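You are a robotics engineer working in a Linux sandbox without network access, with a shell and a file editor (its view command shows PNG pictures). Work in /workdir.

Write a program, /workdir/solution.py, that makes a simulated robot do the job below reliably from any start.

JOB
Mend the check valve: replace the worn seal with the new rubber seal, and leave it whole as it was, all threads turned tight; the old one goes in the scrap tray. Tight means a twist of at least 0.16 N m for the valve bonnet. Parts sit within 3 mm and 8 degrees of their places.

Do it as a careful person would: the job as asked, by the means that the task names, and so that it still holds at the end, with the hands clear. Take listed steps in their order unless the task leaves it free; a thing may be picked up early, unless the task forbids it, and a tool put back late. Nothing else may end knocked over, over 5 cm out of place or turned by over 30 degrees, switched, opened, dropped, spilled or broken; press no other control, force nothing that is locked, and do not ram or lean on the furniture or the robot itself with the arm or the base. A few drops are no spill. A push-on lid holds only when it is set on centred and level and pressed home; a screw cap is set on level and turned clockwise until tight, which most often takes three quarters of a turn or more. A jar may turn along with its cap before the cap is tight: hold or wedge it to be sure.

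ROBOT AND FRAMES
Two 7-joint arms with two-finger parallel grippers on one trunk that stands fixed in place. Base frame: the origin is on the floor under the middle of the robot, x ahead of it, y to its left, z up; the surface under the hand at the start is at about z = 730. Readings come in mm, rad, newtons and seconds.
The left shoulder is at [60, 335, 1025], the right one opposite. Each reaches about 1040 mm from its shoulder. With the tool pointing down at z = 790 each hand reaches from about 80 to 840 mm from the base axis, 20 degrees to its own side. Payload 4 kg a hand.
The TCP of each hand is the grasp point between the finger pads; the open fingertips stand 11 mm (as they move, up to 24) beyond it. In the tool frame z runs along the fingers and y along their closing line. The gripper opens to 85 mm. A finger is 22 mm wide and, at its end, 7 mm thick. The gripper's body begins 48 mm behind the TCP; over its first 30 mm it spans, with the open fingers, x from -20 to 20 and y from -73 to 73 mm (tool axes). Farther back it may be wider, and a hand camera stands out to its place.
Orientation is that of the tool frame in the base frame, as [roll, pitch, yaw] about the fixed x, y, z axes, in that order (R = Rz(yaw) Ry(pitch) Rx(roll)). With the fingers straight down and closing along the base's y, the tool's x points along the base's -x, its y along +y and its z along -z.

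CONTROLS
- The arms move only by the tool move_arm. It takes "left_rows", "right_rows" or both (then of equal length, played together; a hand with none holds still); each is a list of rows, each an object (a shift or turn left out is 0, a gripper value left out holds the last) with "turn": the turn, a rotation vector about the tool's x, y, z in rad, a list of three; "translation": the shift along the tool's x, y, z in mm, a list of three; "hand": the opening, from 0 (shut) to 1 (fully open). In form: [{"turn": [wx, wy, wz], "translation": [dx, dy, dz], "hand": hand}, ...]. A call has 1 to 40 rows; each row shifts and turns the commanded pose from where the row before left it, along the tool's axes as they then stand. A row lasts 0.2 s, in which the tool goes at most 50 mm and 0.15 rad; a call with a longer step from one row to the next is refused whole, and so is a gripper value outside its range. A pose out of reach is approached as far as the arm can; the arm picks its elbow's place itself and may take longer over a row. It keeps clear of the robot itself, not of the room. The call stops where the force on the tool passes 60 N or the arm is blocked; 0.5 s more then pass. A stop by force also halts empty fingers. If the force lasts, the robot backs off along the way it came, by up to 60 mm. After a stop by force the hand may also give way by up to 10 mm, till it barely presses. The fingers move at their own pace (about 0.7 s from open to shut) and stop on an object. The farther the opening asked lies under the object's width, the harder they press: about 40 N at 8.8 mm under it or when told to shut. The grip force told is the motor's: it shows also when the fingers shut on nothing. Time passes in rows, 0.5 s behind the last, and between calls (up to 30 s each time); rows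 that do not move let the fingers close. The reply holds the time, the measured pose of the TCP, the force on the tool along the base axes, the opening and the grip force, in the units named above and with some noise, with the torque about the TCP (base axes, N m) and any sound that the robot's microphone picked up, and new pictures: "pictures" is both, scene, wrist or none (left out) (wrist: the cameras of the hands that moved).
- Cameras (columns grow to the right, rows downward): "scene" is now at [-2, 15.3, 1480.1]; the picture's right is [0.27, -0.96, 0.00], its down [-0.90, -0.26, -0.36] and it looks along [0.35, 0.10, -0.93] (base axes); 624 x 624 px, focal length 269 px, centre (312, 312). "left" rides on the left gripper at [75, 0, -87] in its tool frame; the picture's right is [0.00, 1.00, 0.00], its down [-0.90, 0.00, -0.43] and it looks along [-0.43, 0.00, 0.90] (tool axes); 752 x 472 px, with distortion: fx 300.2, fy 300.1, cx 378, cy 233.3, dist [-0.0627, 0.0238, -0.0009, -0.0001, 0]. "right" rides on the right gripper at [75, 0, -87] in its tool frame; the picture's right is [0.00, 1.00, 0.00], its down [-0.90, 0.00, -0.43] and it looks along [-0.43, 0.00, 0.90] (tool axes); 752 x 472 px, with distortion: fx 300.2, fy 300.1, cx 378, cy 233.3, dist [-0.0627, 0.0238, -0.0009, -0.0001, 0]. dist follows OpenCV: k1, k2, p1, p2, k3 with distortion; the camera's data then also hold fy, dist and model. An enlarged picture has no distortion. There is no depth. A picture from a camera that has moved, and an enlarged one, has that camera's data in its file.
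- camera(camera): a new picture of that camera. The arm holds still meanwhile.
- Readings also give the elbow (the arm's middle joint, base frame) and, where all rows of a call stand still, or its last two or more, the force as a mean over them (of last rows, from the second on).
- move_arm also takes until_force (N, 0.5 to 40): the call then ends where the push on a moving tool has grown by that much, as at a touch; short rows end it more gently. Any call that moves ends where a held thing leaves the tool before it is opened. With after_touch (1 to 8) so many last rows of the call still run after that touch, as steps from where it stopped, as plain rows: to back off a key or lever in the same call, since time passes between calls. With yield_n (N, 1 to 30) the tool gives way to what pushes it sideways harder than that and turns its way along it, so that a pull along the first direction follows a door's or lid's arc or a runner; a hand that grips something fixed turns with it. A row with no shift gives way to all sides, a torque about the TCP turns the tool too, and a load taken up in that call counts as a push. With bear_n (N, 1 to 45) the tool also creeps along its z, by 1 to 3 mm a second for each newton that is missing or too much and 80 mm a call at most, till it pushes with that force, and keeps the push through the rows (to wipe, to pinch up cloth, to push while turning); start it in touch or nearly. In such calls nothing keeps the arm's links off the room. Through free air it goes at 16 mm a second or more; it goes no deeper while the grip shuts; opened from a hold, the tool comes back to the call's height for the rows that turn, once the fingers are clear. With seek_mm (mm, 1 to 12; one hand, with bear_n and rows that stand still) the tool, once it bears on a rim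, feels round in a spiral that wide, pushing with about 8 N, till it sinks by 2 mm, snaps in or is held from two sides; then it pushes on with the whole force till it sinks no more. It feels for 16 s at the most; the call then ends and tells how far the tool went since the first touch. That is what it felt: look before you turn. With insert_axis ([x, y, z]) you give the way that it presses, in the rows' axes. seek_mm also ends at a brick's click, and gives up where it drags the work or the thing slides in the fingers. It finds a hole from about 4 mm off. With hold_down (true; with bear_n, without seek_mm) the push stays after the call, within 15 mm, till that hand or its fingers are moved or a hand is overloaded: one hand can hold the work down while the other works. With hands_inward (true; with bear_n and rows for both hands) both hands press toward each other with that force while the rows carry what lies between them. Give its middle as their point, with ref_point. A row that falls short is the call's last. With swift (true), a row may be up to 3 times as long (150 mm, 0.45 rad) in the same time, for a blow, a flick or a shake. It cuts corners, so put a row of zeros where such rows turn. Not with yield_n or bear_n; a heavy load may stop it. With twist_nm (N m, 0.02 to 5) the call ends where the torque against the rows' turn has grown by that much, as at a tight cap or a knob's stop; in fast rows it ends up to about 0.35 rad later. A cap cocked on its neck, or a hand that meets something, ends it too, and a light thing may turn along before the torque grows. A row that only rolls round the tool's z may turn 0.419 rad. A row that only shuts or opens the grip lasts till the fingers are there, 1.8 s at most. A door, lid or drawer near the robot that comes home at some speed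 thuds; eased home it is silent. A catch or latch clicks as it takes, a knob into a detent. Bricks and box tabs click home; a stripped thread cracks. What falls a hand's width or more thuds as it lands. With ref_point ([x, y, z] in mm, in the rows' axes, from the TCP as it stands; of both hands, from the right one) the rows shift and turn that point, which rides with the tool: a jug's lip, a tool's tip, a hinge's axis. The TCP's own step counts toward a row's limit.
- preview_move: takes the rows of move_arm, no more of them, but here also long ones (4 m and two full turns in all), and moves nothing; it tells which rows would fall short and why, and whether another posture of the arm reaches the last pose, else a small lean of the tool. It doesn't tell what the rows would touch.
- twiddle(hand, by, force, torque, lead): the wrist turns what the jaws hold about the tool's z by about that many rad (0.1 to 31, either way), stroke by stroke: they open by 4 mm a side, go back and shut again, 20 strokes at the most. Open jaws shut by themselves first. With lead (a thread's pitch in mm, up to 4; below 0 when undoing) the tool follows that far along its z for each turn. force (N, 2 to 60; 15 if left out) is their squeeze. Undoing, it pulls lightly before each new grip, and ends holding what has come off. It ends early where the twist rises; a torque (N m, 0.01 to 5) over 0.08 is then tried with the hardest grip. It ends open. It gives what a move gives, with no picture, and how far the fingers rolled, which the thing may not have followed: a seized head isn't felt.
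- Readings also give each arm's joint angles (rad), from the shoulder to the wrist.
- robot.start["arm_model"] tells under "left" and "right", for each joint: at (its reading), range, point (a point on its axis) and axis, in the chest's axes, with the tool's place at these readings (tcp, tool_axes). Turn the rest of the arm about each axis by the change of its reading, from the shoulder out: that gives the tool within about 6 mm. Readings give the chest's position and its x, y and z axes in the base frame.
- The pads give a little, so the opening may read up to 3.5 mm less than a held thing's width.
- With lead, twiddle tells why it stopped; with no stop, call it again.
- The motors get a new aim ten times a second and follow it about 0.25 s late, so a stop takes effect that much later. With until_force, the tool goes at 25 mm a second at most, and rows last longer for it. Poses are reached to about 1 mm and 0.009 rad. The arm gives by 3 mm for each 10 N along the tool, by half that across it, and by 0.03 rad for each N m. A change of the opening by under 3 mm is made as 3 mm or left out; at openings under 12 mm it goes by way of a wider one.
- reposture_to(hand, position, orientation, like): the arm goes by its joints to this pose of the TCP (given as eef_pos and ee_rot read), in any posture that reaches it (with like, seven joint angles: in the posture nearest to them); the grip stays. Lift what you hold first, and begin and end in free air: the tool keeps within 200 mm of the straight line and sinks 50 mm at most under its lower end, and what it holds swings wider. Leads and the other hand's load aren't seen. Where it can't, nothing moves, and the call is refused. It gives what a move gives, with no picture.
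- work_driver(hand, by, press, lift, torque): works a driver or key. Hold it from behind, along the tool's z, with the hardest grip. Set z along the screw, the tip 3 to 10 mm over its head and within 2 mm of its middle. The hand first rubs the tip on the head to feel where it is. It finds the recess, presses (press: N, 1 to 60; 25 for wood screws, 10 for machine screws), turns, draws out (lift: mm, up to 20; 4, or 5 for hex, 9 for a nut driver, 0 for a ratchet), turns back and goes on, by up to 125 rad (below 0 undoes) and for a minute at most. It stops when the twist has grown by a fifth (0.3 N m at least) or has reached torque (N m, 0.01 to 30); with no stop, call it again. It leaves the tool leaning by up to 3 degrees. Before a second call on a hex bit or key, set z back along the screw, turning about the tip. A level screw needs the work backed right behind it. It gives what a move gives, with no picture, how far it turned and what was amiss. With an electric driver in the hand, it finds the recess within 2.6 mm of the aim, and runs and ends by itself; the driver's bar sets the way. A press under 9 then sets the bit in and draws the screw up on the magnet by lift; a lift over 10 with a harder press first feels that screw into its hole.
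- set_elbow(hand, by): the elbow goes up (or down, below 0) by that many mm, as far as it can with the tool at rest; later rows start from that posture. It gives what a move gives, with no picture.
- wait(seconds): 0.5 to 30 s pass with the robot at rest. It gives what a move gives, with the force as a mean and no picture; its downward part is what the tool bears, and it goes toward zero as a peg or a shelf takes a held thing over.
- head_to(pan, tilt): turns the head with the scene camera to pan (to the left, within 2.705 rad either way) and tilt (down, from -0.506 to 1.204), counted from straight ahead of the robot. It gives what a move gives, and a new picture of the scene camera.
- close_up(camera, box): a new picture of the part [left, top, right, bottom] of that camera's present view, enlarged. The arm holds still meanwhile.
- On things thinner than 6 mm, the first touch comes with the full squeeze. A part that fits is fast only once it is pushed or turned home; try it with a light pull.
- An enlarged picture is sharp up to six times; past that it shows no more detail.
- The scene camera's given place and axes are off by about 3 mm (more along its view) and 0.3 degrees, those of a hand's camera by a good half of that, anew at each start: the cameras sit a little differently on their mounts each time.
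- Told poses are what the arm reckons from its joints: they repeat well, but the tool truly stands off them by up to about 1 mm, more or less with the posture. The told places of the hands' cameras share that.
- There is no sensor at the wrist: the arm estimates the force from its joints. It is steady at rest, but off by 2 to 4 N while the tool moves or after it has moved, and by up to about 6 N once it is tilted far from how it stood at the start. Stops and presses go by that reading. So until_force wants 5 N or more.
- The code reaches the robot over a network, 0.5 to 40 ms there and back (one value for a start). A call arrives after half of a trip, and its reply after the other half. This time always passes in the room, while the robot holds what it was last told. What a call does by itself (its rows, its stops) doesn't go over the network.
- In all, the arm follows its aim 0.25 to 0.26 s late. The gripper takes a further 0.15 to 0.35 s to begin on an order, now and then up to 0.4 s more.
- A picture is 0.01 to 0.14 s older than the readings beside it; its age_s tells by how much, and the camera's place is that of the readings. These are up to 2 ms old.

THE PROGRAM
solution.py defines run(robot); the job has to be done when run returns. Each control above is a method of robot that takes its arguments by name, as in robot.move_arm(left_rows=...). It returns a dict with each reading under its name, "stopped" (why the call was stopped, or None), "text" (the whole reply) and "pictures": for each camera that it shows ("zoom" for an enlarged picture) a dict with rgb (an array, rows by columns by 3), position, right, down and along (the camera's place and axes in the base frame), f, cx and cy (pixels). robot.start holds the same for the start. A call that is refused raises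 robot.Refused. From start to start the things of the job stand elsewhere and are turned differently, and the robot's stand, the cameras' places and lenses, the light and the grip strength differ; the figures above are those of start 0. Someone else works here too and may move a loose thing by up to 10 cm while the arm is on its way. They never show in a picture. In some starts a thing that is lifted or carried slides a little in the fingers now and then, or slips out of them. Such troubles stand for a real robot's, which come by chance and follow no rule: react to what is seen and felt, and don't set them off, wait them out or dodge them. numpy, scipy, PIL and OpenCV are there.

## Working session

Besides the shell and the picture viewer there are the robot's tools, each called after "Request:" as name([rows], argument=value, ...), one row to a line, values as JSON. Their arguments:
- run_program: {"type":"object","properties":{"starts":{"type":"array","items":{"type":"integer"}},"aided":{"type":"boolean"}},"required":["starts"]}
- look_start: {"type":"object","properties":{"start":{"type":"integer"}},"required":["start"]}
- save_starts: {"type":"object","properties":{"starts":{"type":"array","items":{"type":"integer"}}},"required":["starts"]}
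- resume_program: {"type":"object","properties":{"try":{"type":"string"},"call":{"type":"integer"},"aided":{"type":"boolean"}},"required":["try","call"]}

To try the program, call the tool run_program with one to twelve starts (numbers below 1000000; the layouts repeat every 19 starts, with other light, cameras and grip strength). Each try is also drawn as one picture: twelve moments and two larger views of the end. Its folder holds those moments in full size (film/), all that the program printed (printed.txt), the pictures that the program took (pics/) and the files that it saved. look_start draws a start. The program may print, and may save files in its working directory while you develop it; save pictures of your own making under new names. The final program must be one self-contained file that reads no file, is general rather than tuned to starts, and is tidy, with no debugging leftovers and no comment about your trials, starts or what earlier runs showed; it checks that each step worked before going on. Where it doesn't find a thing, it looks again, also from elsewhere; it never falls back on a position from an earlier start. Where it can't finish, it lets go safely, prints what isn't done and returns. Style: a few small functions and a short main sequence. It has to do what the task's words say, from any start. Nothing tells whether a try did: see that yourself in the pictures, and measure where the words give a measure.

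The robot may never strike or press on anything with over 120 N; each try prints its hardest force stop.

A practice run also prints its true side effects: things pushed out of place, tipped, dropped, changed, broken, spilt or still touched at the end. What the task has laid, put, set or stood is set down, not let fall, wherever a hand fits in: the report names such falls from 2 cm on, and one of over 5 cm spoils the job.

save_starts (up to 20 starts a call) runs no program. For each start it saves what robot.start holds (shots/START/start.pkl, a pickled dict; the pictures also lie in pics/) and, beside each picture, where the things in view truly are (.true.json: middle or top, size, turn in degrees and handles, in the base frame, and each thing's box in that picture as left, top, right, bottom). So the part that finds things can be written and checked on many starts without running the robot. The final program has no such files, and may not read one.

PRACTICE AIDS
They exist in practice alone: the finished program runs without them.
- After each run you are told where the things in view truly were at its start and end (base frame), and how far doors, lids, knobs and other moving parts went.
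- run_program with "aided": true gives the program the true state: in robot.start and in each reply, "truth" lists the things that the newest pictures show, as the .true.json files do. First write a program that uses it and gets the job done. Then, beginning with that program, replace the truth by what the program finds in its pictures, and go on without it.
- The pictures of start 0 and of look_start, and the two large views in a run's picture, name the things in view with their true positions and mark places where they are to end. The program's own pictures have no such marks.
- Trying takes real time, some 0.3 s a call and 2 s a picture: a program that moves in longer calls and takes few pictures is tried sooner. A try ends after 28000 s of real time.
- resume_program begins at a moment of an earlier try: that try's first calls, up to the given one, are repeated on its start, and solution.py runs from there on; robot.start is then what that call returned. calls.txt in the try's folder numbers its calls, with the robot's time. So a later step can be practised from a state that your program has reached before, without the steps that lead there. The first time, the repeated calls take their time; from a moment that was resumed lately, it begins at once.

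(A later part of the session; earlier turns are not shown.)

Request:
run_program(starts=[2,3,4,5,8,9,10,11,12,13,14,16], aided=true)

```text
start 2: the program ran to its end; ended at 242 s after 209 calls; force stops 0; side effects: none; picture: runs/018_start2/film.png
truly, at the start (base frame, mm): rubber seal middle [412.0, -141.0, 734.0], turned -168.0 degrees; valve spring middle [410.0, 0.0, 830.0], turned -90.0 degrees; valve bonnet middle [410.0, 0.0, 827.0], turned -90.0 degrees; scrap top [400.0, 200.0, 734.0], turned -90.0 degrees; scrap tray middle [400.0, 200.0, 744.0], turned -90.0 degrees; check valve leaflet middle [632.0, 82.0, 863.0], turned -89.0 degrees
truly, at the end (base frame, mm): rubber seal middle [412.0, -141.0, 734.0], turned -168.0 degrees; valve disc middle [310.0, 80.0, 739.0], turned -78.0 degrees; valve spring middle [311.0, 80.0, 753.0], turned -72.0 degrees; valve bonnet middle [311.0, -90.0, 770.0], turned 30.0 degrees; worn seal middle [410.0, 0.0, 802.0], turned -107.0 degrees; scrap top [400.0, 200.0, 734.0], turned -90.0 degrees; scrap tray middle [400.0, 200.0, 744.0], turned -90.0 degrees; check valve leaflet middle [632.0, 82.0, 863.0], turned -89.0 degrees; press lid middle [544.0, -316.0, 759.0], turned 4.0 degrees
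71.2] yaw0.00 F[1.5, -0.4, 2.9] Tz-0.14 w26.4/9.2 j7 1.66 
TRIAL lift 0 24 w40.5/43.5 d19.4 | w26.4/8.8 d22.7 | w26.4/9.2 d22.7
  [197] move_arm  t228.7 p[409.3, 0.0, 844.7] yaw0.00 F[1.5, -0.8, 1.7] Tz-0.17 w38.1/44.9 j7 1.63 
        ~ worn seal [410.0, 0.0, 823.0] yaw -105.0 tilt 0 [818.0, 827.0] rel [  0.7   0.  -21.7]
  [198] move_arm  t229.9 p[409.8, 0.0, 835.3] yaw0.00 F[0.8, -1.3, 2.3] Tz-0.12 w56.4/0.0 j7 1.63 
        ~ worn seal [410.0, 0.0, 802.0] yaw -105.0 tilt 0 [798.0, 807.0] rel [  0.2   0.  -33.3]
  [199] move_arm  t230.6 p[409.8, 0.1, 835.3] yaw0.00 F[0.7, -1.2, 2.3] Tz-0.14 w56.4/0.0 j7 1.63 
  [200] move_arm  t231.3 p[410.4, 0.5, 821.4] yaw0.00 F[-0.1, -1.5, 1.8] Tz-0.02 w56.4/0.0 j7 1.61 
  [201] move_arm  t232.6 p[410.3, 0.3, 821.4] yaw0.00 F[0.5, -0.6, 4.0] Tz-0.02 w40.5/44.2 j7 1.62 
        ~ worn seal [410.0, 0.0, 803.0] yaw -105.0 tilt 0 [798.0, 807.0] rel [ -0.3  -0.3 -18.4]
  [202] move_arm  t233.3 p[410.4, 0.4, 842.7] yaw0.00 F[1.4, -0.8, 1.3] Tz-0.10 w40.5/43.3 j7 1.64 
        ~ worn seal [410.0, 0.0, 824.0] yaw -105.0 tilt 0 [819.0, 829.0] rel [ -0.4  -0.4 -18.7]
  [203] move_arm  t235.0 p[409.7, -13.0, 838.1] yaw-0.00 F[0.1, -3.3, 0.6] Tz0.00 w40.5/43.7 j7 1.69 
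        ~ worn seal [409.0, -2.0, 825.0] yaw -109.0 tilt 40 [805.0, 845.0] rel [ -0.7  11.  -13.1]
  [204] move_arm  t236.1 p[410.2, -12.7, 866.8] yaw-0.00 F[0.9, -2.6, 0.0] Tz-0.18 w29.1/6.3 j7 1.73 stopped in row 3 (right hand): the held thing left the tool; the commanded pose is now the measured one
        ~ worn seal [410.0, 0.0, 851.0] yaw -109.0 tilt 38 [832.0, 871.0] rel [ -0.2  12.7 -15.8]
  [205] move_arm  t237.0 p[410.2, -12.7, 866.8] yaw-0.00 F[0.9, -2.9, 0.0] Tz-0.19 w30.0/5.2 j7 1.73 
  [206] move_arm  t238.7 p[410.0, -0.4, 874.5] yaw0.00 F[0.2, -2.9, 2.7] Tz-0.21 w30.0/5.0 j7 1.67 
        ~ worn seal [409.0, 0.0, 854.0] yaw -105.0 tilt 2 [849.0, 860.0] rel [ -1.    0.4 -20.5]
TRIAL lift 0.7 29 w40.5/44.2 d18.9 | w29.1/6.3 d19.9 | w30.0/5.2 d19.9 | w30.0/5.0 d20.0
  [207] move_arm  t239.8 p[409.8, -0.0, 844.9] yaw0.00 F[-0.6, 0.1, 3.1] Tz0.06 w38.1/31.4 j7 1.64 
        ~ worn seal [409.0, 0.0, 825.0] yaw -105.0 tilt 2 [820.0, 831.0] rel [ -0.8   0.  -19.9]
  [208] move_arm  t241.0 p[410.0, -0.4, 834.9] yaw0.00 F[-0.3, -2.1, 1.0] Tz0.08 w55.5/0.0 j7 1.63 
        ~ worn seal [410.0, 0.0, 802.0] yaw -107.0 tilt 0 [798.0, 807.0] rel [  0.    0.4 -32.9]
  [209] move_arm  t241.7 p[410.1, -0.3, 834.9] yaw0.00 F[-0.2, -2.2, 0.9] Tz0.10 w55.5/0.0 j7 1.63

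start 3: the program ran to its end; ended at 259 s after 208 calls; force stops 0; side effects: none; picture: runs/018_start3/film.png
truly, at the start (base frame, mm): rubber seal middle [501.0, -218.0, 734.0], turned 13.0 degrees; valve spring middle [510.0, 0.0, 830.0], turned -90.0 degrees; valve bonnet middle [510.0, 0.0, 827.0], turned -90.0 degrees; scrap top [500.0, 200.0, 734.0], turned -90.0 degrees; scrap tray middle [500.0, 200.0, 744.0], turned -90.0 degrees; press lid middle [644.0, -316.0, 759.0], turned 4.0 degrees; check valve leaflet middle [715.0, 53.0, 863.0], turned -94.0 degrees
truly, at the end (base frame, mm): rubber seal middle [501.0, -218.0, 734.0], turned 13.0 degrees; valve disc middle [380.0, 60.0, 739.0], turned -101.0 degrees; valve spring middle [380.0, 60.0, 753.0], turned -111.0 degrees; valve bonnet middle [411.0, -100.0, 770.0], turned 30.0 degrees; worn seal middle [510.0, 0.0, 802.0], turned -105.0 degrees; scrap top [500.0, 200.0, 734.0], turned -90.0 degrees; check valve leaflet middle [715.0, 53.0, 863.0], turned -94.0 degrees; scrap tray middle [500.0, 200.0, 744.0], turned -90.0 degrees; press lid middle [644.0, -316.0, 759.0], turned 4.0 degrees
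871.4] yaw-0.00 F[0.9, 0.1, 0.0] Tz-0.15 w26.4/9.6 j7 1.95 
TRIAL lift 0 24 w40.8/36.1 d19.1 | w26.4/9.4 d21.5 | w26.4/9.6 d21.9
  [196] move_arm  t245.9 p[509.7, -0.2, 844.5] yaw-0.00 F[-0.1, 0.0, 0.2] Tz-0.12 w37.6/37.9 j7 1.93 
        ~ worn seal [510.0, 0.0, 823.0] yaw -105.0 tilt 1 [818.0, 828.0] rel [  0.3   0.2 -21.5]
  [197] move_arm  t247.2 p[510.0, -0.1, 835.5] yaw0.01 F[-0.4, 0.7, 1.1] Tz-0.02 w55.9/0.1 j7 1.93 
        ~ worn seal [510.0, 0.0, 802.0] yaw -104.0 tilt 0 [798.0, 807.0] rel [  0.    0.1 -33.5]
  [198] move_arm  t247.9 p[510.0, -0.1, 835.6] yaw0.01 F[-0.2, 0.5, 0.9] Tz-0.02 w55.9/0.0 j7 1.93 
  [199] move_arm  t248.7 p[509.9, 0.2, 821.8] yaw-0.00 F[0.6, -0.1, 0.8] Tz-0.15 w55.9/0.0 j7 1.92 
  [200] move_arm  t250.0 p[509.9, -0.1, 821.8] yaw-0.00 F[0.7, -0.4, 0.7] Tz-0.14 w40.8/37.1 j7 1.92 
        ~ worn seal [510.0, 0.0, 803.0] yaw -104.0 tilt 0 [798.0, 807.0] rel [  0.1   0.1 -18.8]
  [201] move_arm  t250.8 p[510.2, -0.9, 842.7] yaw-0.00 F[2.0, 0.5, -0.5] Tz-0.25 w40.8/36.9 j7 1.92 
        ~ worn seal [511.0, -1.0, 824.0] yaw -104.0 tilt 1 [819.0, 829.0] rel [  0.8  -0.1 -18.7]
  [202] move_arm  t252.3 p[509.9, -12.7, 837.8] yaw0.00 F[0.4, 0.3, -0.7] Tz0.10 w40.8/37.0 j7 2.15 
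        ~ worn seal [510.0, 0.0, 823.0] yaw -108.0 tilt 40 [804.0, 843.0] rel [  0.1  12.7 -14.8]
  [203] move_arm  t253.5 p[509.7, -12.2, 867.2] yaw-0.00 F[1.6, 0.7, 0.3] Tz0.13 w30.4/4.2 j7 2.15 
        ~ worn seal [510.0, 1.0, 851.0] yaw -109.0 tilt 38 [832.0, 870.0] rel [  0.3  13.2 -16.2]
  [204] move_arm  t254.4 p[510.1, -12.2, 866.8] yaw-0.00 F[2.1, 0.3, -0.9] Tz0.21 w30.4/4.6 j7 2.15 
        ~ worn seal [511.0, 2.0, 850.0] yaw -109.0 tilt 38 [831.0, 870.0] rel [  0.9  14.2 -16.8]
  [205] move_arm  t256.0 p[510.6, -0.5, 874.3] yaw0.00 F[1.0, 2.1, -0.1] Tz-0.03 w30.4/4.4 j7 1.96 
        ~ worn seal [511.0, 0.0, 853.0] yaw -105.0 tilt 2 [847.0, 859.0] rel [  0.4   0.5 -21.3]
TRIAL lift 0.7 29 w40.8/37.1 d19.3 | w30.4/4.2 d20.9 | w30.4/4.6 d21.6 | w30.4/4.4 d21.3
  [206] move_arm  t257.1 p[509.7, 0.5, 844.7] yaw0.01 F[1.6, 0.6, -0.6] Tz-0.22 w38.4/27.1 j7 1.94 
        ~ worn seal [510.0, 0.0, 824.0] yaw -105.0 tilt 2 [819.0, 830.0] rel [  0.3  -0.5 -20.7]
  [207] move_arm  t258.4 p[510.0, -0.3, 835.5] yaw-0.00 F[0.9, 0.6, 0.9] Tz-0.14 w55.9/0.0 j7 1.92 
        ~ worn seal [510.0, 0.0, 802.0] yaw -105.0 tilt 0 [798.0, 807.0] rel [  0.    0.3 -33.5]
  [208] move_arm  t259.1 p[510.0, -0.3, 835.5] yaw-0.00 F[1.0, 0.9, 0.6] Tz-0.14 w55.9/0.1 j7 1.92

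start 4: the program ran to its end; ended at 259 s after 216 calls; force stops 0; side effects: none; picture: runs/018_start4/film.png
truly, at the start (base frame, mm): rubber seal middle [485.0, -124.0, 734.0], turned 96.0 degrees; valve spring middle [410.0, 0.0, 830.0], turned -90.0 degrees; valve bonnet middle [410.0, 0.0, 827.0], turned -90.0 degrees; scrap top [400.0, 200.0, 734.0], turned -90.0 degrees; check valve leaflet middle [650.0, 45.0, 863.0], turned -90.0 degrees; press lid middle [544.0, -316.0, 759.0], turned 4.0 degrees; scrap tray middle [400.0, 200.0, 744.0], turned -90.0 degrees
truly, at the end (base frame, mm): rubber seal middle [485.0, -124.0, 734.0], turned 96.0 degrees; valve disc middle [310.0, 80.0, 739.0], turned -90.0 degrees; valve spring middle [310.0, 80.0, 753.0], turned -90.0 degrees; valve bonnet middle [311.0, -100.0, 770.0], turned 31.0 degrees; worn seal middle [410.0, 0.0, 802.0], turned -75.0 degrees; scrap top [400.0, 200.0, 734.0], turned -90.0 degrees; scrap tray middle [400.0, 200.0, 744.0], turned -90.0 degrees; check valve leaflet middle [650.0, 45.0, 863.0], turned -90.0 degrees; press lid middle [544.0, -316.0, 759.0], turned 4.0 degrees
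 p[409.6, -0.1, 871.5] yaw-0.00 F[1.3, -1.0, -0.2] Tz0.16 w26.8/8.9 j7 1.66 
TRIAL lift 0 24 w40.9/29.2 d18.6 | w26.8/8.1 d21.2 | w26.8/8.9 d21.0
  [204] move_arm  t246.1 p[409.3, -0.6, 844.5] yaw-0.00 F[1.2, 0.1, 2.9] Tz0.14 w37.6/30.9 j7 1.63 
        ~ worn seal [410.0, -1.0, 824.0] yaw -76.0 tilt 0 [819.0, 828.0] rel [  0.7  -0.4 -20.5]
  [205] move_arm  t247.3 p[410.0, -0.5, 835.1] yaw-0.00 F[1.8, 0.5, 1.8] Tz0.13 w56.4/0.1 j7 1.62 
        ~ worn seal [410.0, 0.0, 802.0] yaw -74.0 tilt 0 [798.0, 807.0] rel [  0.    0.5 -33.1]
  [206] move_arm  t248.0 p[410.0, -0.5, 835.2] yaw-0.00 F[1.8, 0.6, 1.8] Tz0.14 w56.4/0.1 j7 1.62 
  [207] move_arm  t248.7 p[410.1, 0.4, 821.6] yaw-0.00 F[1.1, -1.3, 3.7] Tz0.12 w56.4/0.1 j7 1.61 
  [208] move_arm  t250.0 p[410.1, 0.2, 821.6] yaw-0.00 F[1.2, -1.2, 3.0] Tz0.14 w40.5/30.0 j7 1.61 
        ~ worn seal [410.0, 0.0, 803.0] yaw -74.0 tilt 0 [798.0, 807.0] rel [ -0.1  -0.2 -18.6]
  [209] move_arm  t250.7 p[409.6, -0.5, 842.2] yaw-0.00 F[-0.2, 0.2, 1.6] Tz0.16 w40.5/30.3 j7 1.62 
        ~ worn seal [410.0, -1.0, 823.0] yaw -75.0 tilt 0 [819.0, 828.0] rel [  0.4  -0.5 -19.2]
  [210] move_arm  t252.2 p[409.8, -12.0, 838.5] yaw0.00 F[1.0, 0.6, -1.1] Tz0.41 w40.5/29.8 j7 1.69 
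        ~ worn seal [410.0, 0.0, 824.0] yaw -70.0 tilt 40 [804.0, 844.0] rel [  0.2  12.  -14.5]
  [211] move_arm  t253.3 p[410.2, -12.9, 867.3] yaw0.00 F[0.7, 0.4, -0.4] Tz0.37 w30.4/4.1 j7 1.73 
        ~ worn seal [410.0, 1.0, 852.0] yaw -71.0 tilt 40 [832.0, 871.0] rel [ -0.2  13.9 -15.3]
  [212] move_arm  t254.3 p[410.0, -12.6, 867.2] yaw0.00 F[0.8, 0.4, -0.2] Tz0.36 w30.4/4.5 j7 1.73 
        ~ worn seal [410.0, 1.0, 851.0] yaw -71.0 tilt 40 [831.0, 871.0] rel [  0.   13.6 -16.2]
  [213] move_arm  t255.9 p[409.7, -0.4, 874.6] yaw-0.00 F[1.1, -0.4, 1.7] Tz0.14 w30.4/4.8 j7 1.66 
        ~ worn seal [410.0, 0.0, 854.0] yaw -75.0 tilt 0 [849.0, 858.0] rel [  0.3   0.4 -20.6]
TRIAL lift 0.7 29 w40.5/30.0 d19.1 | w30.4/4.1 d21.0 | w30.4/4.5 d21.2 | w30.4/4.8 d21.1
  [214] move_arm  t257.0 p[409.8, -0.2, 845.1] yaw-0.00 F[2.0, -0.4, 2.0] Tz0.20 w38.0/23.1 j7 1.63 
        ~ worn seal [410.0, 0.0, 825.0] yaw -75.0 tilt 0 [820.0, 829.0] rel [  0.2   0.2 -20.1]
  [215] move_arm  t258.4 p[409.9, -0.3, 835.4] yaw-0.00 F[1.8, -1.1, 1.5] Tz0.19 w56.0/0.1 j7 1.62 
        ~ worn seal [410.0, 0.0, 802.0] yaw -75.0 tilt 0 [798.0, 807.0] rel [  0.1   0.3 -33.4]
  [216] move_arm  t259.2 p[410.0, -0.3, 835.5] yaw-0.00 F[1.7, -1.1, 1.4] Tz0.20 w56.0/0.0 j7 1.62

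start 5: the program ran to its end; ended at 271 s after 225 calls; force stops 0; side effects: none; picture: runs/018_start5/film.png
truly, at the start (base frame, mm): rubber seal middle [518.0, -149.0, 734.0], turned -77.0 degrees; valve spring middle [510.0, -50.0, 830.0], turned -90.0 degrees; valve bonnet middle [510.0, -50.0, 827.0], turned -90.0 degrees; scrap top [500.0, 150.0, 734.0], turned -90.0 degrees; scrap tray middle [500.0, 150.0, 744.0], turned -90.0 degrees
truly, at the end (base frame, mm): rubber seal middle [518.0, -149.0, 734.0], turned -77.0 degrees; valve disc middle [380.0, 11.0, 739.0], turned -90.0 degrees; valve spring middle [380.0, 11.0, 753.0], turned -90.0 degrees; valve bonnet middle [399.0, -140.0, 770.0], turned 33.0 degrees; worn seal middle [510.0, -50.0, 802.0], turned -15.0 degrees; scrap top [500.0, 150.0, 734.0], turned -90.0 degrees; scrap tray middle [500.0, 150.0, 744.0], turned -90.0 degrees; check valve leaflet middle [741.0, -1.0, 863.0], turned -89.0 degrees; press lid middle [644.0, -366.0, 759.0], turned 4.0 degrees
 rel [  0.    0.9 -21. ]
  [212] move_arm  t254.3 p[510.0, -49.9, 871.8] yaw-0.00 F[0.7, -0.4, -1.4] Tz-0.24 w25.2/11.7 j7 2.07 
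        ~ worn seal [510.0, -49.0, 850.0] yaw -15.0 tilt 0 [845.0, 855.0] rel [  0.    0.9 -21.8]
TRIAL lift 0 24 w40.5/40.7 d19.0 | w26.5/9.4 d21.5 | w25.2/11.7 d21.8
  [213] move_arm  t256.2 p[510.3, -50.2, 844.6] yaw0.00 F[0.4, 0.3, -0.1] Tz-0.14 w40.5/41.0 j7 2.06 
        ~ worn seal [510.0, -50.0, 824.0] yaw -15.0 tilt 0 [819.0, 829.0] rel [ -0.3   0.2 -20.6]
  [214] move_arm  t257.4 p[509.6, -50.2, 835.3] yaw0.00 F[0.4, 0.4, 0.5] Tz-0.17 w56.4/0.2 j7 2.05 
        ~ worn seal [510.0, -49.0, 802.0] yaw -15.0 tilt 0 [798.0, 807.0] rel [  0.4   1.2 -33.3]
  [215] move_arm  t258.1 p[509.6, -50.2, 835.4] yaw0.00 F[0.4, 0.4, 0.4] Tz-0.17 w56.4/0.0 j7 2.05 
  [216] move_arm  t258.8 p[510.5, -49.8, 821.2] yaw-0.00 F[0.7, 0.1, 0.7] Tz-0.16 w56.4/0.1 j7 2.04 
  [217] move_arm  t260.1 p[510.3, -49.9, 821.3] yaw-0.00 F[0.9, 0.3, 1.0] Tz-0.07 w40.5/41.3 j7 2.04 
  [218] move_arm  t260.9 p[509.9, -50.0, 842.5] yaw-0.00 F[0.8, 0.0, -0.8] Tz-0.09 w40.5/41.4 j7 2.05 
        ~ worn seal [510.0, -50.0, 824.0] yaw -15.0 tilt 0 [819.0, 828.0] rel [  0.1   0.  -18.5]
  [219] move_arm  t262.6 p[510.2, -62.3, 838.6] yaw0.00 F[-0.2, 0.2, 0.7] Tz-0.27 w40.5/40.8 j7 2.42 
        ~ worn seal [510.0, -50.0, 824.0] yaw -11.0 tilt 40 [804.0, 844.0] rel [ -0.2  12.3 -14.6]
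  [220] move_arm  t264.2 p[509.8, -62.9, 866.5] yaw0.00 F[0.4, -0.3, 0.3] Tz-0.22 w29.6/5.5 j7 2.41 
        ~ worn seal [510.0, -49.0, 850.0] yaw -12.0 tilt 39 [831.0, 870.0] rel [  0.2  13.9 -16.5]
  [221] move_arm  t265.1 p[509.8, -62.9, 866.4] yaw0.00 F[0.4, -0.3, 0.4] Tz-0.21 w29.6/5.1 j7 2.41 
  [222] move_arm  t267.4 p[510.2, -51.3, 874.2] yaw-0.00 F[0.9, -1.1, -0.7] Tz-0.17 w29.6/5.2 j7 2.07 
        ~ worn seal [510.0, -51.0, 853.0] yaw -15.0 tilt 1 [848.0, 858.0] rel [ -0.2   0.3 -21.2]
TRIAL lift 0.7 29 w40.5/41.3 d18.8 | w29.6/5.5 d21.2 | w29.6/5.1 d21.1 | w29.6/5.2 d21.2
  [223] move_arm  t269.2 p[510.5, -50.0, 845.2] yaw-0.00 F[-0.7, -0.3, -0.3] Tz-0.14 w40.5/40.5 j7 2.05 
        ~ worn seal [510.0, -50.0, 825.0] yaw -15.0 tilt 1 [820.0, 830.0] rel [ -0.5   0.  -20.2]
  [224] move_arm  t270.2 p[510.3, -49.7, 835.5] yaw-0.00 F[-0.6, -0.2, -0.8] Tz-0.13 w56.4/0.1 j7 2.04 
        ~ worn seal [510.0, -50.0, 802.0] yaw -15.0 tilt 0 [798.0, 807.0] rel [ -0.3  -0.3 -33.5]
  [225] move_arm  t270.9 p[510.4, -49.8, 835.8] yaw-0.00 F[-0.6, -0.2, -0.8] Tz-0.13 w56.4/0.1 j7 2.04

start 8: the program ran to its end; ended at 270 s after 222 calls; force stops 0; side effects: none; picture: runs/018_start8/film.png
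truly, at the start (base frame, mm): rubber seal middle [349.0, -222.0, 734.0], turned -135.0 degrees; valve spring middle [410.0, 50.0, 830.0], turned -90.0 degrees; valve bonnet middle [410.0, 50.0, 827.0], turned -90.0 degrees; scrap top [400.0, 250.0, 734.0], turned -90.0 degrees; check valve leaflet middle [585.0, 80.0, 863.0], turned -86.0 degrees; scrap tray middle [400.0, 250.0, 744.0], turned -90.0 degrees; press lid middle [544.0, -266.0, 759.0], turned 4.0 degrees; hinge pin middle [510.0, -415.0, 737.0], turned 104.0 degrees
truly, at the end (base frame, mm): rubber seal middle [349.0, -222.0, 734.0], turned -135.0 degrees; valve disc middle [311.0, 131.0, 739.0], turned -90.0 degrees; valve spring middle [311.0, 130.0, 753.0], turned -90.0 degrees; valve bonnet middle [312.0, -51.0, 770.0], turned 33.0 degrees; worn seal middle [410.0, 50.0, 802.0], turned -95.0 degrees; scrap top [400.0, 250.0, 734.0], turned -90.0 degrees; check valve leaflet middle [585.0, 80.0, 863.0], turned -86.0 degrees; scrap tray middle [400.0, 250.0, 744.0], turned -90.0 degrees; press lid middle [544.0, -266.0, 759.0], turned 4.0 degrees
  [208] move_arm  t253.6 p[410.5, 50.1, 871.9] yaw-0.00 F[1.8, 0.0, -1.5] Tz-0.17 w25.6/10.8 j7 1.63 
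        ~ worn seal [410.0, 50.0, 850.0] yaw -104.0 tilt 0 [845.0, 854.0] rel [ -0.5  -0.1 -21.9]
  [209] move_arm  t254.5 p[410.5, 50.1, 872.0] yaw-0.00 F[1.9, 0.0, -1.6] Tz-0.17 w26.5/10.4 j7 1.63 
TRIAL lift 0 24 w40.9/38.0 d18.8 | w25.6/10.8 d22.4 | w26.5/10.4 d22.5
  [210] move_arm  t256.4 p[410.2, 50.1, 845.0] yaw0.01 F[1.4, 0.8, -0.2] Tz0.04 w40.3/38.1 j7 1.61 
        ~ worn seal [410.0, 50.0, 824.0] yaw -104.0 tilt 0 [820.0, 829.0] rel [ -0.2  -0.1 -21. ]
  [211] move_arm  t257.3 p[410.0, 50.3, 834.6] yaw0.01 F[2.3, 0.5, -0.2] Tz0.02 w56.3/0.1 j7 1.60 
        ~ worn seal [410.0, 50.0, 802.0] yaw -106.0 tilt 0 [798.0, 807.0] rel [  0.   -0.3 -32.6]
  [212] move_arm  t258.0 p[410.0, 50.1, 834.6] yaw-0.00 F[2.0, 0.5, -0.5] Tz0.03 w56.3/0.0 j7 1.59 
  [213] move_arm  t258.8 p[410.4, 50.2, 821.4] yaw-0.00 F[1.0, 0.9, 0.2] Tz-0.06 w56.3/0.0 j7 1.58 
  [214] move_arm  t260.3 p[410.4, 50.1, 821.4] yaw-0.00 F[0.9, 1.1, 0.0] Tz0.13 w40.9/37.9 j7 1.58 
        ~ worn seal [410.0, 50.0, 803.0] yaw -106.0 tilt 0 [798.0, 807.0] rel [ -0.4  -0.1 -18.4]
  [215] move_arm  t261.0 p[410.2, 50.3, 843.2] yaw-0.00 F[1.5, 1.0, -2.5] Tz-0.01 w40.9/38.6 j7 1.61 
        ~ worn seal [410.0, 50.0, 824.0] yaw -106.0 tilt 0 [820.0, 829.0] rel [ -0.2  -0.3 -19.2]
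  [216] move_arm  t262.8 p[409.6, 37.0, 837.8] yaw0.00 F[-0.7, 1.0, 0.8] Tz0.11 w40.9/37.4 j7 1.53 
        ~ worn seal [409.0, 49.0, 823.0] yaw -110.0 tilt 40 [803.0, 843.0] rel [ -0.6  12.  -14.8]
  [217] move_arm  t264.7 p[409.3, 37.2, 867.1] yaw0.00 F[-0.1, 0.4, 1.0] Tz0.04 w34.0/1.7 j7 1.58 stopped in row 3 (right hand): the held thing left the tool; the commanded pose is now the measured one
        ~ worn seal [410.0, 50.0, 803.0] yaw -95.0 tilt 0 [798.0, 807.0] 
  [218] move_arm  t265.6 p[409.2, 37.2, 867.1] yaw0.00 F[-0.1, 0.4, 1.0] Tz0.03 w28.8/0.0 j7 1.58 
        ~ worn seal [410.0, 50.0, 802.0] yaw -95.0 tilt 0 [798.0, 807.0] 
  [219] move_arm  t267.1 p[409.6, 49.8, 874.0] yaw-0.00 F[1.1, -0.4, 0.2] Tz0.04 w28.8/0.0 j7 1.63 
TRIAL lift 0.7 29 w40.9/37.9 d18.9 | w34.0/1.7 d57.7 | w28.8/0.0 d57.7 | w28.8/0.0 d71.5
  [220] move_arm  t268.2 p[409.6, 50.1, 844.7] yaw-0.00 F[1.3, 0.2, 1.4] Tz0.08 w28.8/0.0 j7 1.60 
  [221] move_arm  t269.5 p[409.4, 50.3, 835.4] yaw-0.00 F[1.6, 0.5, 1.4] Tz0.12 w56.0/0.1 j7 1.59 
  [222] move_arm  t270.2 p[409.5, 50.3, 835.6] yaw-0.00 F[1.7, 0.6, 1.4] Tz0.12 w56.0/0.1 j7 1.59

start 9: the program ran to its end; ended at 262 s after 215 calls; force stops 0; side effects: none; picture: runs/018_start9/film.png
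truly, at the start (base frame, mm): rubber seal middle [428.0, 92.0, 734.0], turned 108.0 degrees; valve spring middle [410.0, 0.0, 830.0], turned -90.0 degrees; valve bonnet middle [410.0, 0.0, 827.0], turned -90.0 degrees; scrap top [400.0, 200.0, 734.0], turned -90.0 degrees; check valve leaflet middle [609.0, 31.0, 863.0], turned -86.0 degrees; scrap tray middle [400.0, 200.0, 744.0], turned -90.0 degrees; press lid middle [544.0, -316.0, 759.0], turned 4.0 degrees
truly, at the end (base frame, mm): rubber seal middle [428.0, 92.0, 734.0], turned 108.0 degrees; valve disc middle [310.0, 80.0, 739.0], turned -90.0 degrees; valve spring middle [310.0, 80.0, 753.0], turned -90.0 degrees; valve bonnet middle [313.0, -99.0, 770.0], turned 34.0 degrees; worn seal middle [410.0, -5.0, 805.0], turned -75.0 degrees; scrap top [400.0, 200.0, 734.0], turned -90.0 degrees; check valve leaflet middle [609.0, 31.0, 863.0], turned -86.0 degrees; scrap tray middle [400.0, 200.0, 744.0], turned -90.0 degrees; press lid middle [544.0, -316.0, 759.0], turned 4.0 degrees
7 1.65 
        ~ worn seal [409.0, 0.0, 850.0] yaw -75.0 tilt 0 [845.0, 855.0] rel [ -0.5   0.5 -21.6]
  [202] move_arm  t247.7 p[409.5, -0.5, 871.6] yaw-0.00 F[0.1, 0.9, -0.8] Tz-0.28 w26.4/8.9 j7 1.65 
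TRIAL lift 0 24 w40.8/26.8 d18.4 | w26.4/9.3 d21.6 | w26.4/8.9 d22.1
  [203] move_arm  t249.3 p[410.0, -0.1, 845.1] yaw-0.00 F[0.7, 0.2, 0.9] Tz-0.05 w40.0/27.3 j7 1.62 
        ~ worn seal [410.0, 0.0, 824.0] yaw -75.0 tilt 0 [820.0, 829.0] rel [  0.    0.1 -21.1]
  [204] move_arm  t250.2 p[410.3, 0.1, 835.0] yaw-0.00 F[0.3, 0.8, 2.0] Tz0.06 w56.4/0.1 j7 1.61 
        ~ worn seal [410.0, 0.0, 802.0] yaw -75.0 tilt 0 [798.0, 807.0] rel [ -0.3  -0.1 -33. ]
  [205] move_arm  t250.9 p[410.3, -0.1, 835.4] yaw-0.00 F[0.3, 0.9, 2.1] Tz0.06 w56.4/0.0 j7 1.61 
  [206] move_arm  t251.7 p[409.8, -0.2, 821.4] yaw-0.00 F[-0.3, 0.6, 0.7] Tz0.05 w56.4/0.1 j7 1.59 
  [207] move_arm  t252.8 p[409.8, -0.2, 821.3] yaw-0.00 F[-0.4, 0.9, 1.0] Tz0.08 w40.4/26.5 j7 1.59 
        ~ worn seal [410.0, 0.0, 803.0] yaw -75.0 tilt 0 [798.0, 807.0] rel [  0.2   0.2 -18.3]
  [208] move_arm  t253.5 p[410.5, -0.4, 843.3] yaw-0.00 F[-0.6, -0.4, -0.7] Tz-0.36 w40.4/27.0 j7 1.62 
        ~ worn seal [410.0, 0.0, 825.0] yaw -75.0 tilt 0 [820.0, 829.0] rel [ -0.5   0.4 -18.3]
  [209] move_arm  t255.2 p[410.4, -12.4, 838.3] yaw0.00 F[0.3, 1.3, -0.4] Tz-0.33 w40.4/26.6 j7 1.68 
        ~ worn seal [410.0, 0.0, 824.0] yaw -71.0 tilt 40 [804.0, 844.0] rel [ -0.4  12.4 -14.3]
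  [210] move_arm  t256.8 p[410.0, -13.0, 866.9] yaw-0.00 F[0.3, 0.4, -0.4] Tz-0.32 w24.8/13.4 j7 1.72 
        ~ worn seal [410.0, 2.0, 849.0] yaw -71.0 tilt 37 [830.0, 868.0] rel [  0.   15.  -17.9]
  [211] move_arm  t257.4 p[410.0, -13.0, 866.9] yaw0.00 F[0.3, 0.3, -0.3] Tz-0.32 w29.2/0.1 j7 1.72 stopped in row 2 (right hand): the held thing left the tool; the commanded pose is now the measured one
        ~ worn seal [410.0, -5.0, 805.0] yaw -75.0 tilt 8 [797.0, 813.0] 
  [212] move_arm  t258.9 p[410.0, -0.8, 874.6] yaw-0.00 F[0.3, 0.2, 0.0] Tz-0.07 w29.2/0.1 j7 1.65 
        ~ worn seal [410.0, -5.0, 805.0] yaw -75.0 tilt 7 [797.0, 813.0] 
TRIAL lift 0.7 29 w40.4/26.5 d18.8 | w24.8/13.4 d23.4 | w29.2/0.1 d52.6 | w29.2/0.1 d69.6
  [213] move_arm  t260.0 p[410.1, 0.0, 844.8] yaw-0.00 F[0.7, 0.1, 1.3] Tz0.08 w29.2/0.0 j7 1.62 
  [214] move_arm  t261.3 p[409.9, -0.1, 834.8] yaw-0.00 F[0.1, 0.4, 1.0] Tz-0.07 w55.9/0.1 j7 1.60 
  [215] move_arm  t262.0 p[409.9, -0.1, 834.9] yaw-0.00 F[0.0, 0.4, 1.2] Tz-0.07 w55.9/0.1 j7 1.60

start 10: the program ran to its end; ended at 253 s after 201 calls; force stops 0; side effects: none; picture: runs/018_start10/film.png
truly, at the start (base frame, mm): rubber seal middle [447.0, -92.0, 734.0], turned 49.0 degrees; valve spring middle [460.0, 0.0, 830.0], turned -90.0 degrees; valve bonnet middle [460.0, 0.0, 827.0], turned -90.0 degrees; scrap top [450.0, 200.0, 734.0], turned -90.0 degrees; scrap tray middle [450.0, 200.0, 744.0], turned -90.0 degrees; check valve leaflet middle [694.0, 49.0, 863.0], turned -86.0 degrees; press lid middle [594.0, -316.0, 759.0], turned 4.0 degrees
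truly, at the end (base frame, mm): rubber seal middle [447.0, -92.0, 734.0], turned 49.0 degrees; valve disc middle [340.0, 80.0, 739.0], turned -90.0 degrees; valve spring middle [340.0, 80.0, 753.0], turned -90.0 degrees; valve bonnet middle [330.0, -61.0, 770.0], turned 28.0 degrees; worn seal middle [460.0, 0.0, 802.0], turned -46.0 degrees; scrap top [450.0, 200.0, 734.0], turned -90.0 degrees; scrap tray middle [450.0, 200.0, 744.0], turned -90.0 degrees; check valve leaflet middle [694.0, 49.0, 863.0], turned -86.0 degrees; press lid middle [594.0, -316.0, 759.0], turned 4.0 degrees
 0.3, 871.7] yaw0.00 F[1.3, -2.3, -0.4] Tz-0.02 w26.5/9.4 j7 1.79 
TRIAL lift 0 24 w40.5/28.6 d18.3 | w26.5/9.4 d21.3 | w26.5/9.4 d21.7
  [189] move_arm  t239.8 p[460.2, 0.3, 844.8] yaw0.00 F[1.4, -2.2, -0.2] Tz0.09 w37.7/29.9 j7 1.77 
        ~ worn seal [460.0, 0.0, 824.0] yaw -45.0 tilt 0 [819.0, 829.0] rel [ -0.2  -0.3 -20.8]
  [190] move_arm  t241.1 p[460.0, -0.3, 834.9] yaw0.00 F[0.6, -1.6, -1.0] Tz0.16 w56.1/0.0 j7 1.76 
        ~ worn seal [460.0, 0.0, 802.0] yaw -45.0 tilt 0 [798.0, 807.0] rel [  0.    0.3 -32.9]
  [191] move_arm  t241.8 p[460.0, -0.4, 834.9] yaw0.00 F[0.6, -1.6, -1.0] Tz0.16 w56.1/0.0 j7 1.76 
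  [192] move_arm  t242.6 p[460.0, 0.1, 821.5] yaw0.00 F[1.4, -1.4, -0.6] Tz0.26 w56.1/0.2 j7 1.74 
  [193] move_arm  t243.9 p[460.0, 0.1, 821.4] yaw0.00 F[2.0, -1.5, -0.6] Tz0.28 w40.5/29.0 j7 1.74 
        ~ worn seal [460.0, 0.0, 803.0] yaw -45.0 tilt 0 [798.0, 807.0] rel [  0.   -0.1 -18.4]
  [194] move_arm  t244.7 p[460.2, 0.5, 843.1] yaw0.00 F[0.6, -1.4, -1.2] Tz0.18 w40.5/28.9 j7 1.76 
        ~ worn seal [460.0, 1.0, 824.0] yaw -45.0 tilt 0 [820.0, 829.0] rel [ -0.2   0.5 -19.1]
  [195] move_arm  t246.2 p[459.5, -12.7, 837.7] yaw-0.00 F[-1.3, -2.5, -2.4] Tz0.30 w40.5/28.5 j7 1.90 
        ~ worn seal [460.0, -1.0, 824.0] yaw -38.0 tilt 40 [801.0, 846.0] rel [  0.5  11.7 -13.7]
  [196] move_arm  t247.4 p[460.2, -12.9, 867.0] yaw-0.00 F[-0.8, -2.8, -3.3] Tz0.16 w30.9/4.6 j7 1.91 
        ~ worn seal [460.0, 1.0, 851.0] yaw -38.0 tilt 39 [829.0, 873.0] rel [ -0.2  13.9 -16. ]
  [197] move_arm  t248.3 p[459.9, -12.6, 866.6] yaw-0.00 F[-0.8, -2.9, -3.2] Tz0.16 w30.9/3.9 j7 1.91 
        ~ worn seal [460.0, 1.0, 850.0] yaw -38.0 tilt 39 [828.0, 872.0] rel [  0.1  13.6 -16.6]
  [198] move_arm  t250.0 p[460.7, -0.5, 874.8] yaw-0.00 F[0.2, -2.9, -2.1] Tz0.27 w30.9/4.6 j7 1.79 
        ~ worn seal [461.0, 0.0, 854.0] yaw -45.0 tilt 1 [849.0, 859.0] rel [  0.3   0.5 -20.8]
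TRIAL lift 0.7 29 w40.5/29.0 d18.9 | w30.9/4.6 d21.2 | w30.9/3.9 d21.5 | w30.9/4.6 d20.8
  [199] move_arm  t251.2 p[459.9, -0.4, 844.3] yaw0.00 F[2.1, -2.0, -0.9] Tz0.21 w38.4/21.9 j7 1.76 
        ~ worn seal [460.0, 0.0, 824.0] yaw -45.0 tilt 1 [819.0, 829.0] rel [  0.1   0.4 -20.3]
  [200] move_arm  t252.4 p[460.3, -0.2, 835.1] yaw-0.00 F[1.1, 0.1, -0.1] Tz0.32 w56.4/0.0 j7 1.76 
        ~ worn seal [460.0, 0.0, 802.0] yaw -46.0 tilt 0 [798.0, 807.0] rel [ -0.3   0.2 -33.1]
  [201] move_arm  t253.2 p[460.3, -0.2, 835.1] yaw-0.00 F[1.2, 0.0, -0.1] Tz0.33 w56.4/0.0 j7 1.76

start 11: the program ran to its end; ended at 259 s after 215 calls; force stops 0; side effects: none; picture: runs/018_start11/film.png
truly, at the start (base frame, mm): rubber seal middle [497.0, -85.0, 734.0], turned -58.0 degrees; valve spring middle [460.0, 50.0, 830.0], turned -90.0 degrees; valve bonnet middle [460.0, 50.0, 827.0], turned -90.0 degrees; scrap top [450.0, 250.0, 734.0], turned -90.0 degrees; scrap tray middle [450.0, 250.0, 744.0], turned -90.0 degrees; check valve leaflet middle [679.0, 115.0, 863.0], turned -83.0 degrees; press lid middle [594.0, -266.0, 759.0], turned 4.0 degrees
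truly, at the end (base frame, mm): rubber seal middle [497.0, -85.0, 734.0], turned -58.0 degrees; valve disc middle [329.0, 110.0, 739.0], turned -90.0 degrees; valve spring middle [329.0, 110.0, 753.0], turned -90.0 degrees; valve bonnet middle [360.0, -50.0, 770.0], turned 33.0 degrees; worn seal middle [460.0, 50.0, 802.0], turned -75.0 degrees; scrap top [450.0, 250.0, 734.0], turned -90.0 degrees; check valve leaflet middle [679.0, 115.0, 863.0], turned -83.0 degrees; scrap tray middle [450.0, 250.0, 744.0], turned -90.0 degrees; press lid middle [594.0, -266.0, 759.0], turned 4.0 degrees
.0] yaw -75.0 tilt 0 [846.0, 855.0] rel [ -0.1  -0.1 -21.2]
TRIAL lift 0 24 w40.9/41.5 d18.8 | w26.4/9.2 d20.8 | w26.4/9.8 d20.7
  [203] move_arm  t246.1 p[460.0, 50.0, 845.1] yaw0.01 F[2.3, 2.6, -1.2] Tz0.04 w37.3/43.0 j7 1.73 
        ~ worn seal [460.0, 50.0, 825.0] yaw -75.0 tilt 1 [820.0, 830.0] rel [  0.    0.  -20.1]
  [204] move_arm  t247.0 p[459.5, 50.1, 834.4] yaw-0.00 F[0.3, 2.3, -1.0] Tz-0.12 w56.1/0.1 j7 1.72 
        ~ worn seal [460.0, 50.0, 802.0] yaw -75.0 tilt 0 [798.0, 807.0] rel [  0.5  -0.1 -32.4]
  [205] move_arm  t247.8 p[459.9, 50.0, 835.0] yaw-0.00 F[0.4, 2.3, -1.0] Tz-0.12 w56.1/0.1 j7 1.72 
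  [206] move_arm  t248.5 p[460.3, 50.3, 821.0] yaw0.00 F[2.5, -0.4, -1.1] Tz0.13 w56.1/0.1 j7 1.72 
  [207] move_arm  t249.8 p[460.3, 50.3, 821.0] yaw-0.00 F[1.3, 0.3, -1.3] Tz0.03 w40.3/42.2 j7 1.72 
        ~ worn seal [460.0, 50.0, 803.0] yaw -75.0 tilt 0 [798.0, 807.0] rel [ -0.3  -0.3 -18. ]
  [208] move_arm  t250.5 p[459.7, 49.9, 842.5] yaw-0.00 F[1.8, 2.3, 0.7] Tz-0.11 w40.3/41.7 j7 1.73 
        ~ worn seal [460.0, 50.0, 824.0] yaw -75.0 tilt 0 [820.0, 829.0] rel [  0.3   0.1 -18.5]
  [209] move_arm  t252.2 p[459.8, 36.7, 838.0] yaw0.00 F[-0.6, 1.8, -1.1] Tz-0.39 w40.3/41.0 j7 1.77 
        ~ worn seal [460.0, 49.0, 824.0] yaw -71.0 tilt 40 [804.0, 844.0] rel [  0.2  12.3 -14. ]
  [210] move_arm  t253.3 p[460.3, 36.6, 867.5] yaw0.00 F[0.0, 0.5, -3.1] Tz-0.28 w30.4/4.7 j7 1.79 
        ~ worn seal [460.0, 51.0, 852.0] yaw -71.0 tilt 38 [832.0, 871.0] rel [ -0.3  14.4 -15.5]
  [211] move_arm  t254.2 p[459.9, 36.9, 867.1] yaw-0.00 F[0.0, 0.5, -3.1] Tz-0.27 w30.4/5.0 j7 1.79 
        ~ worn seal [460.0, 51.0, 851.0] yaw -71.0 tilt 38 [832.0, 871.0] rel [  0.1  14.1 -16.1]
  [212] move_arm  t255.7 p[459.7, 49.8, 874.6] yaw-0.00 F[0.3, -0.8, -0.3] Tz-0.13 w30.4/4.6 j7 1.75 
        ~ worn seal [460.0, 50.0, 854.0] yaw -75.0 tilt 1 [849.0, 859.0] rel [  0.3   0.2 -20.6]
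TRIAL lift 0.7 29 w40.3/42.2 d18.5 | w30.4/4.7 d21.5 | w30.4/5.0 d21.0 | w30.4/4.6 d20.6
  [213] move_arm  t256.9 p[459.6, 50.0, 845.1] yaw0.00 F[1.2, -1.2, -1.8] Tz-0.16 w38.0/29.8 j7 1.73 
        ~ worn seal [460.0, 50.0, 825.0] yaw -75.0 tilt 1 [820.0, 830.0] rel [  0.4   0.  -20.1]
  [214] move_arm  t257.8 p[459.8, 50.0, 835.2] yaw0.00 F[1.4, 1.0, 0.1] Tz-0.08 w56.4/0.1 j7 1.73 
        ~ worn seal [460.0, 50.0, 802.0] yaw -75.0 tilt 0 [798.0, 807.0] rel [  0.2   0.  -33.2]
  [215] move_arm  t258.5 p[459.8, 50.1, 835.5] yaw0.00 F[1.4, 0.9, 0.0] Tz-0.08 w56.4/0.0 j7 1.73

start 12: the program ran to its end; ended at 259 s after 208 calls; force stops 0; side effects: none; picture: runs/018_start12/film.png
truly, at the start (base frame, mm): rubber seal middle [453.0, -191.0, 734.0], turned 77.0 degrees; valve spring middle [460.0, -50.0, 830.0], turned -90.0 degrees; valve bonnet middle [460.0, -50.0, 827.0], turned -90.0 degrees; scrap top [450.0, 150.0, 734.0], turned -90.0 degrees; scrap tray middle [450.0, 150.0, 744.0], turned -90.0 degrees; check valve leaflet middle [647.0, -7.0, 863.0], turned -80.0 degrees
truly, at the end (base frame, mm): rubber seal middle [453.0, -191.0, 734.0], turned 77.0 degrees; valve disc middle [339.0, 30.0, 739.0], turned -90.0 degrees; valve spring middle [339.0, 30.0, 753.0], turned -90.0 degrees; valve bonnet middle [330.0, -110.0, 770.0], turned 34.0 degrees; worn seal middle [460.0, -54.0, 805.0], turned -109.0 degrees; scrap top [450.0, 150.0, 734.0], turned -90.0 degrees; check valve leaflet middle [647.0, -7.0, 863.0], turned -80.0 degrees; scrap tray middle [450.0, 150.0, 744.0], turned -90.0 degrees; press lid middle [594.0, -366.0, 759.0], turned 4.0 degrees
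aw-0.00 F[-1.9, -0.3, -0.6] Tz-0.01 w26.1/10.0 j7 1.82 
        ~ worn seal [460.0, -50.0, 849.0] yaw -105.0 tilt 1 [844.0, 854.0] rel [  0.   -0.3 -22.1]
  [195] move_arm  t244.5 p[460.0, -49.7, 871.1] yaw-0.00 F[-1.7, -0.2, -0.5] Tz-0.01 w26.1/10.5 j7 1.82 
TRIAL lift 0 24 w40.6/35.1 d19.4 | w26.1/10.0 d22.1 | w26.1/10.5 d22.1
  [196] move_arm  t245.6 p[459.6, -50.3, 844.7] yaw-0.00 F[-0.9, 0.1, 0.6] Tz0.14 w37.4/36.2 j7 1.79 
        ~ worn seal [460.0, -50.0, 823.0] yaw -105.0 tilt 0 [819.0, 828.0] rel [  0.4   0.3 -21.7]
  [197] move_arm  t246.8 p[460.0, -50.0, 835.3] yaw-0.00 F[-0.7, -1.2, 0.6] Tz0.05 w56.6/0.1 j7 1.78 
        ~ worn seal [460.0, -50.0, 802.0] yaw -105.0 tilt 0 [798.0, 807.0] rel [  0.    0.  -33.3]
  [198] move_arm  t247.6 p[460.1, -50.0, 835.5] yaw-0.00 F[-0.7, -1.2, 0.6] Tz0.05 w56.6/0.0 j7 1.79 
  [199] move_arm  t248.3 p[460.5, -49.7, 821.4] yaw-0.00 F[-1.1, -0.3, 0.6] Tz0.08 w56.6/0.1 j7 1.76 
  [200] move_arm  t249.4 p[460.5, -49.7, 821.3] yaw-0.00 F[-0.5, -0.6, 0.7] Tz0.07 w40.6/35.2 j7 1.76 
        ~ worn seal [460.0, -49.0, 803.0] yaw -105.0 tilt 0 [798.0, 807.0] rel [ -0.5   0.7 -18.3]
  [201] move_arm  t250.1 p[459.8, -50.2, 842.4] yaw-0.00 F[-1.3, 0.1, -0.5] Tz-0.08 w40.6/35.1 j7 1.79 
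        ~ worn seal [459.0, -50.0, 824.0] yaw -105.0 tilt 0 [819.0, 828.0] rel [ -0.8   0.2 -18.4]
  [202] move_arm  t251.7 p[459.8, -62.4, 838.3] yaw0.00 F[0.1, -1.4, 1.2] Tz0.16 w40.6/34.8 j7 2.04 
        ~ worn seal [459.0, -50.0, 824.0] yaw -109.0 tilt 40 [804.0, 844.0] rel [ -0.8  12.4 -14.3]
  [203] move_arm  t253.8 p[459.9, -62.8, 867.4] yaw0.00 F[0.0, -1.5, -0.1] Tz0.11 w29.6/0.0 j7 2.05 stopped in row 3 (right hand): the held thing left the tool; the commanded pose is now the measured one
        ~ worn seal [460.0, -54.0, 805.0] yaw -109.0 tilt 8 [797.0, 813.0] 
  [204] move_arm  t254.7 p[459.8, -62.7, 867.4] yaw0.00 F[-0.1, -1.6, -0.1] Tz0.10 w29.6/0.1 j7 2.05 
        ~ worn seal [460.0, -54.0, 805.0] yaw -109.0 tilt 7 [797.0, 813.0] 
  [205] move_arm  t256.2 p[459.6, -49.8, 874.7] yaw-0.00 F[-0.7, -0.4, 0.1] Tz-0.04 w29.6/0.0 j7 1.83 
TRIAL lift 0.7 29 w40.6/35.2 d18.8 | w29.6/0.0 d53.5 | w29.6/0.1 d53.4 | w29.6/0.0 d69.7
  [206] move_arm  t257.4 p[459.7, -49.9, 844.9] yaw-0.00 F[-0.5, -0.3, 1.5] Tz-0.02 w29.6/0.1 j7 1.80 
  [207] move_arm  t258.6 p[460.3, -50.0, 835.1] yaw-0.00 F[-0.9, 0.2, 0.3] Tz-0.15 w56.6/0.0 j7 1.79 
  [208] move_arm  t259.3 p[460.4, -50.0, 835.2] yaw-0.00 F[-0.8, 0.2, 0.4] Tz-0.14 w56.6/0.1 j7 1.79

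start 13: the program ran to its end; ended at 270 s after 214 calls; force stops 0; side effects: none; picture: runs/018_start13/film.png
truly, at the start (base frame, mm): rubber seal middle [449.0, -56.0, 734.0], turned -129.0 degrees; valve spring middle [510.0, 0.0, 830.0], turned -90.0 degrees; valve bonnet middle [510.0, 0.0, 827.0], turned -90.0 degrees; scrap top [500.0, 200.0, 734.0], turned -90.0 degrees; scrap tray middle [500.0, 200.0, 744.0], turned -90.0 degrees; check valve leaflet middle [680.0, 39.0, 863.0], turned -87.0 degrees; press lid middle [644.0, -316.0, 759.0], turned 4.0 degrees
truly, at the end (base frame, mm): rubber seal middle [449.0, -56.0, 734.0], turned -129.0 degrees; valve disc middle [460.0, -180.0, 739.0], turned -90.0 degrees; valve spring middle [460.0, -180.0, 753.0], turned -90.0 degrees; valve bonnet middle [381.0, 60.0, 770.0], turned 30.0 degrees; worn seal middle [510.0, 0.0, 802.0], turned -105.0 degrees; scrap top [500.0, 200.0, 734.0], turned -90.0 degrees; check valve leaflet middle [680.0, 39.0, 863.0], turned -87.0 degrees; scrap tray middle [500.0, 200.0, 744.0], turned -90.0 degrees; press lid middle [644.0, -316.0, 759.0], turned 4.0 degrees
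05.0 tilt 0 [844.0, 854.0] rel [  0.1  -0.8 -22.7]
  [201] move_arm  t254.6 p[509.9, -0.2, 871.7] yaw-0.00 F[-0.9, 0.6, -0.6] Tz-0.13 w26.5/9.3 j7 1.94 
TRIAL lift 0 24 w40.5/27.9 d18.4 | w26.5/8.8 d22.7 | w26.5/9.3 d22.7
  [202] move_arm  t256.3 p[510.6, -0.4, 844.8] yaw-0.00 F[-0.4, 0.8, 1.6] Tz-0.05 w40.0/27.6 j7 1.93 
        ~ worn seal [511.0, 0.0, 823.0] yaw -105.0 tilt 0 [819.0, 828.0] rel [  0.4   0.4 -21.8]
  [203] move_arm  t257.5 p[509.5, -0.0, 834.7] yaw-0.00 F[-1.1, -0.3, 0.5] Tz-0.10 w56.4/0.0 j7 1.92 
        ~ worn seal [510.0, 0.0, 802.0] yaw -105.0 tilt 0 [798.0, 807.0] rel [  0.5   0.  -32.7]
  [204] move_arm  t258.2 p[509.6, -0.0, 834.9] yaw-0.00 F[-1.5, -0.2, 0.5] Tz-0.10 w56.4/0.0 j7 1.92 
  [205] move_arm  t258.9 p[510.0, 0.2, 821.8] yaw0.00 F[0.0, -0.2, 1.1] Tz-0.14 w56.4/0.1 j7 1.89 
  [206] move_arm  t260.0 p[509.9, 0.1, 821.5] yaw0.00 F[-0.6, 0.3, 1.6] Tz-0.11 w40.5/27.5 j7 1.89 
        ~ worn seal [510.0, 0.0, 803.0] yaw -105.0 tilt 1 [798.0, 808.0] rel [  0.1  -0.1 -18.5]
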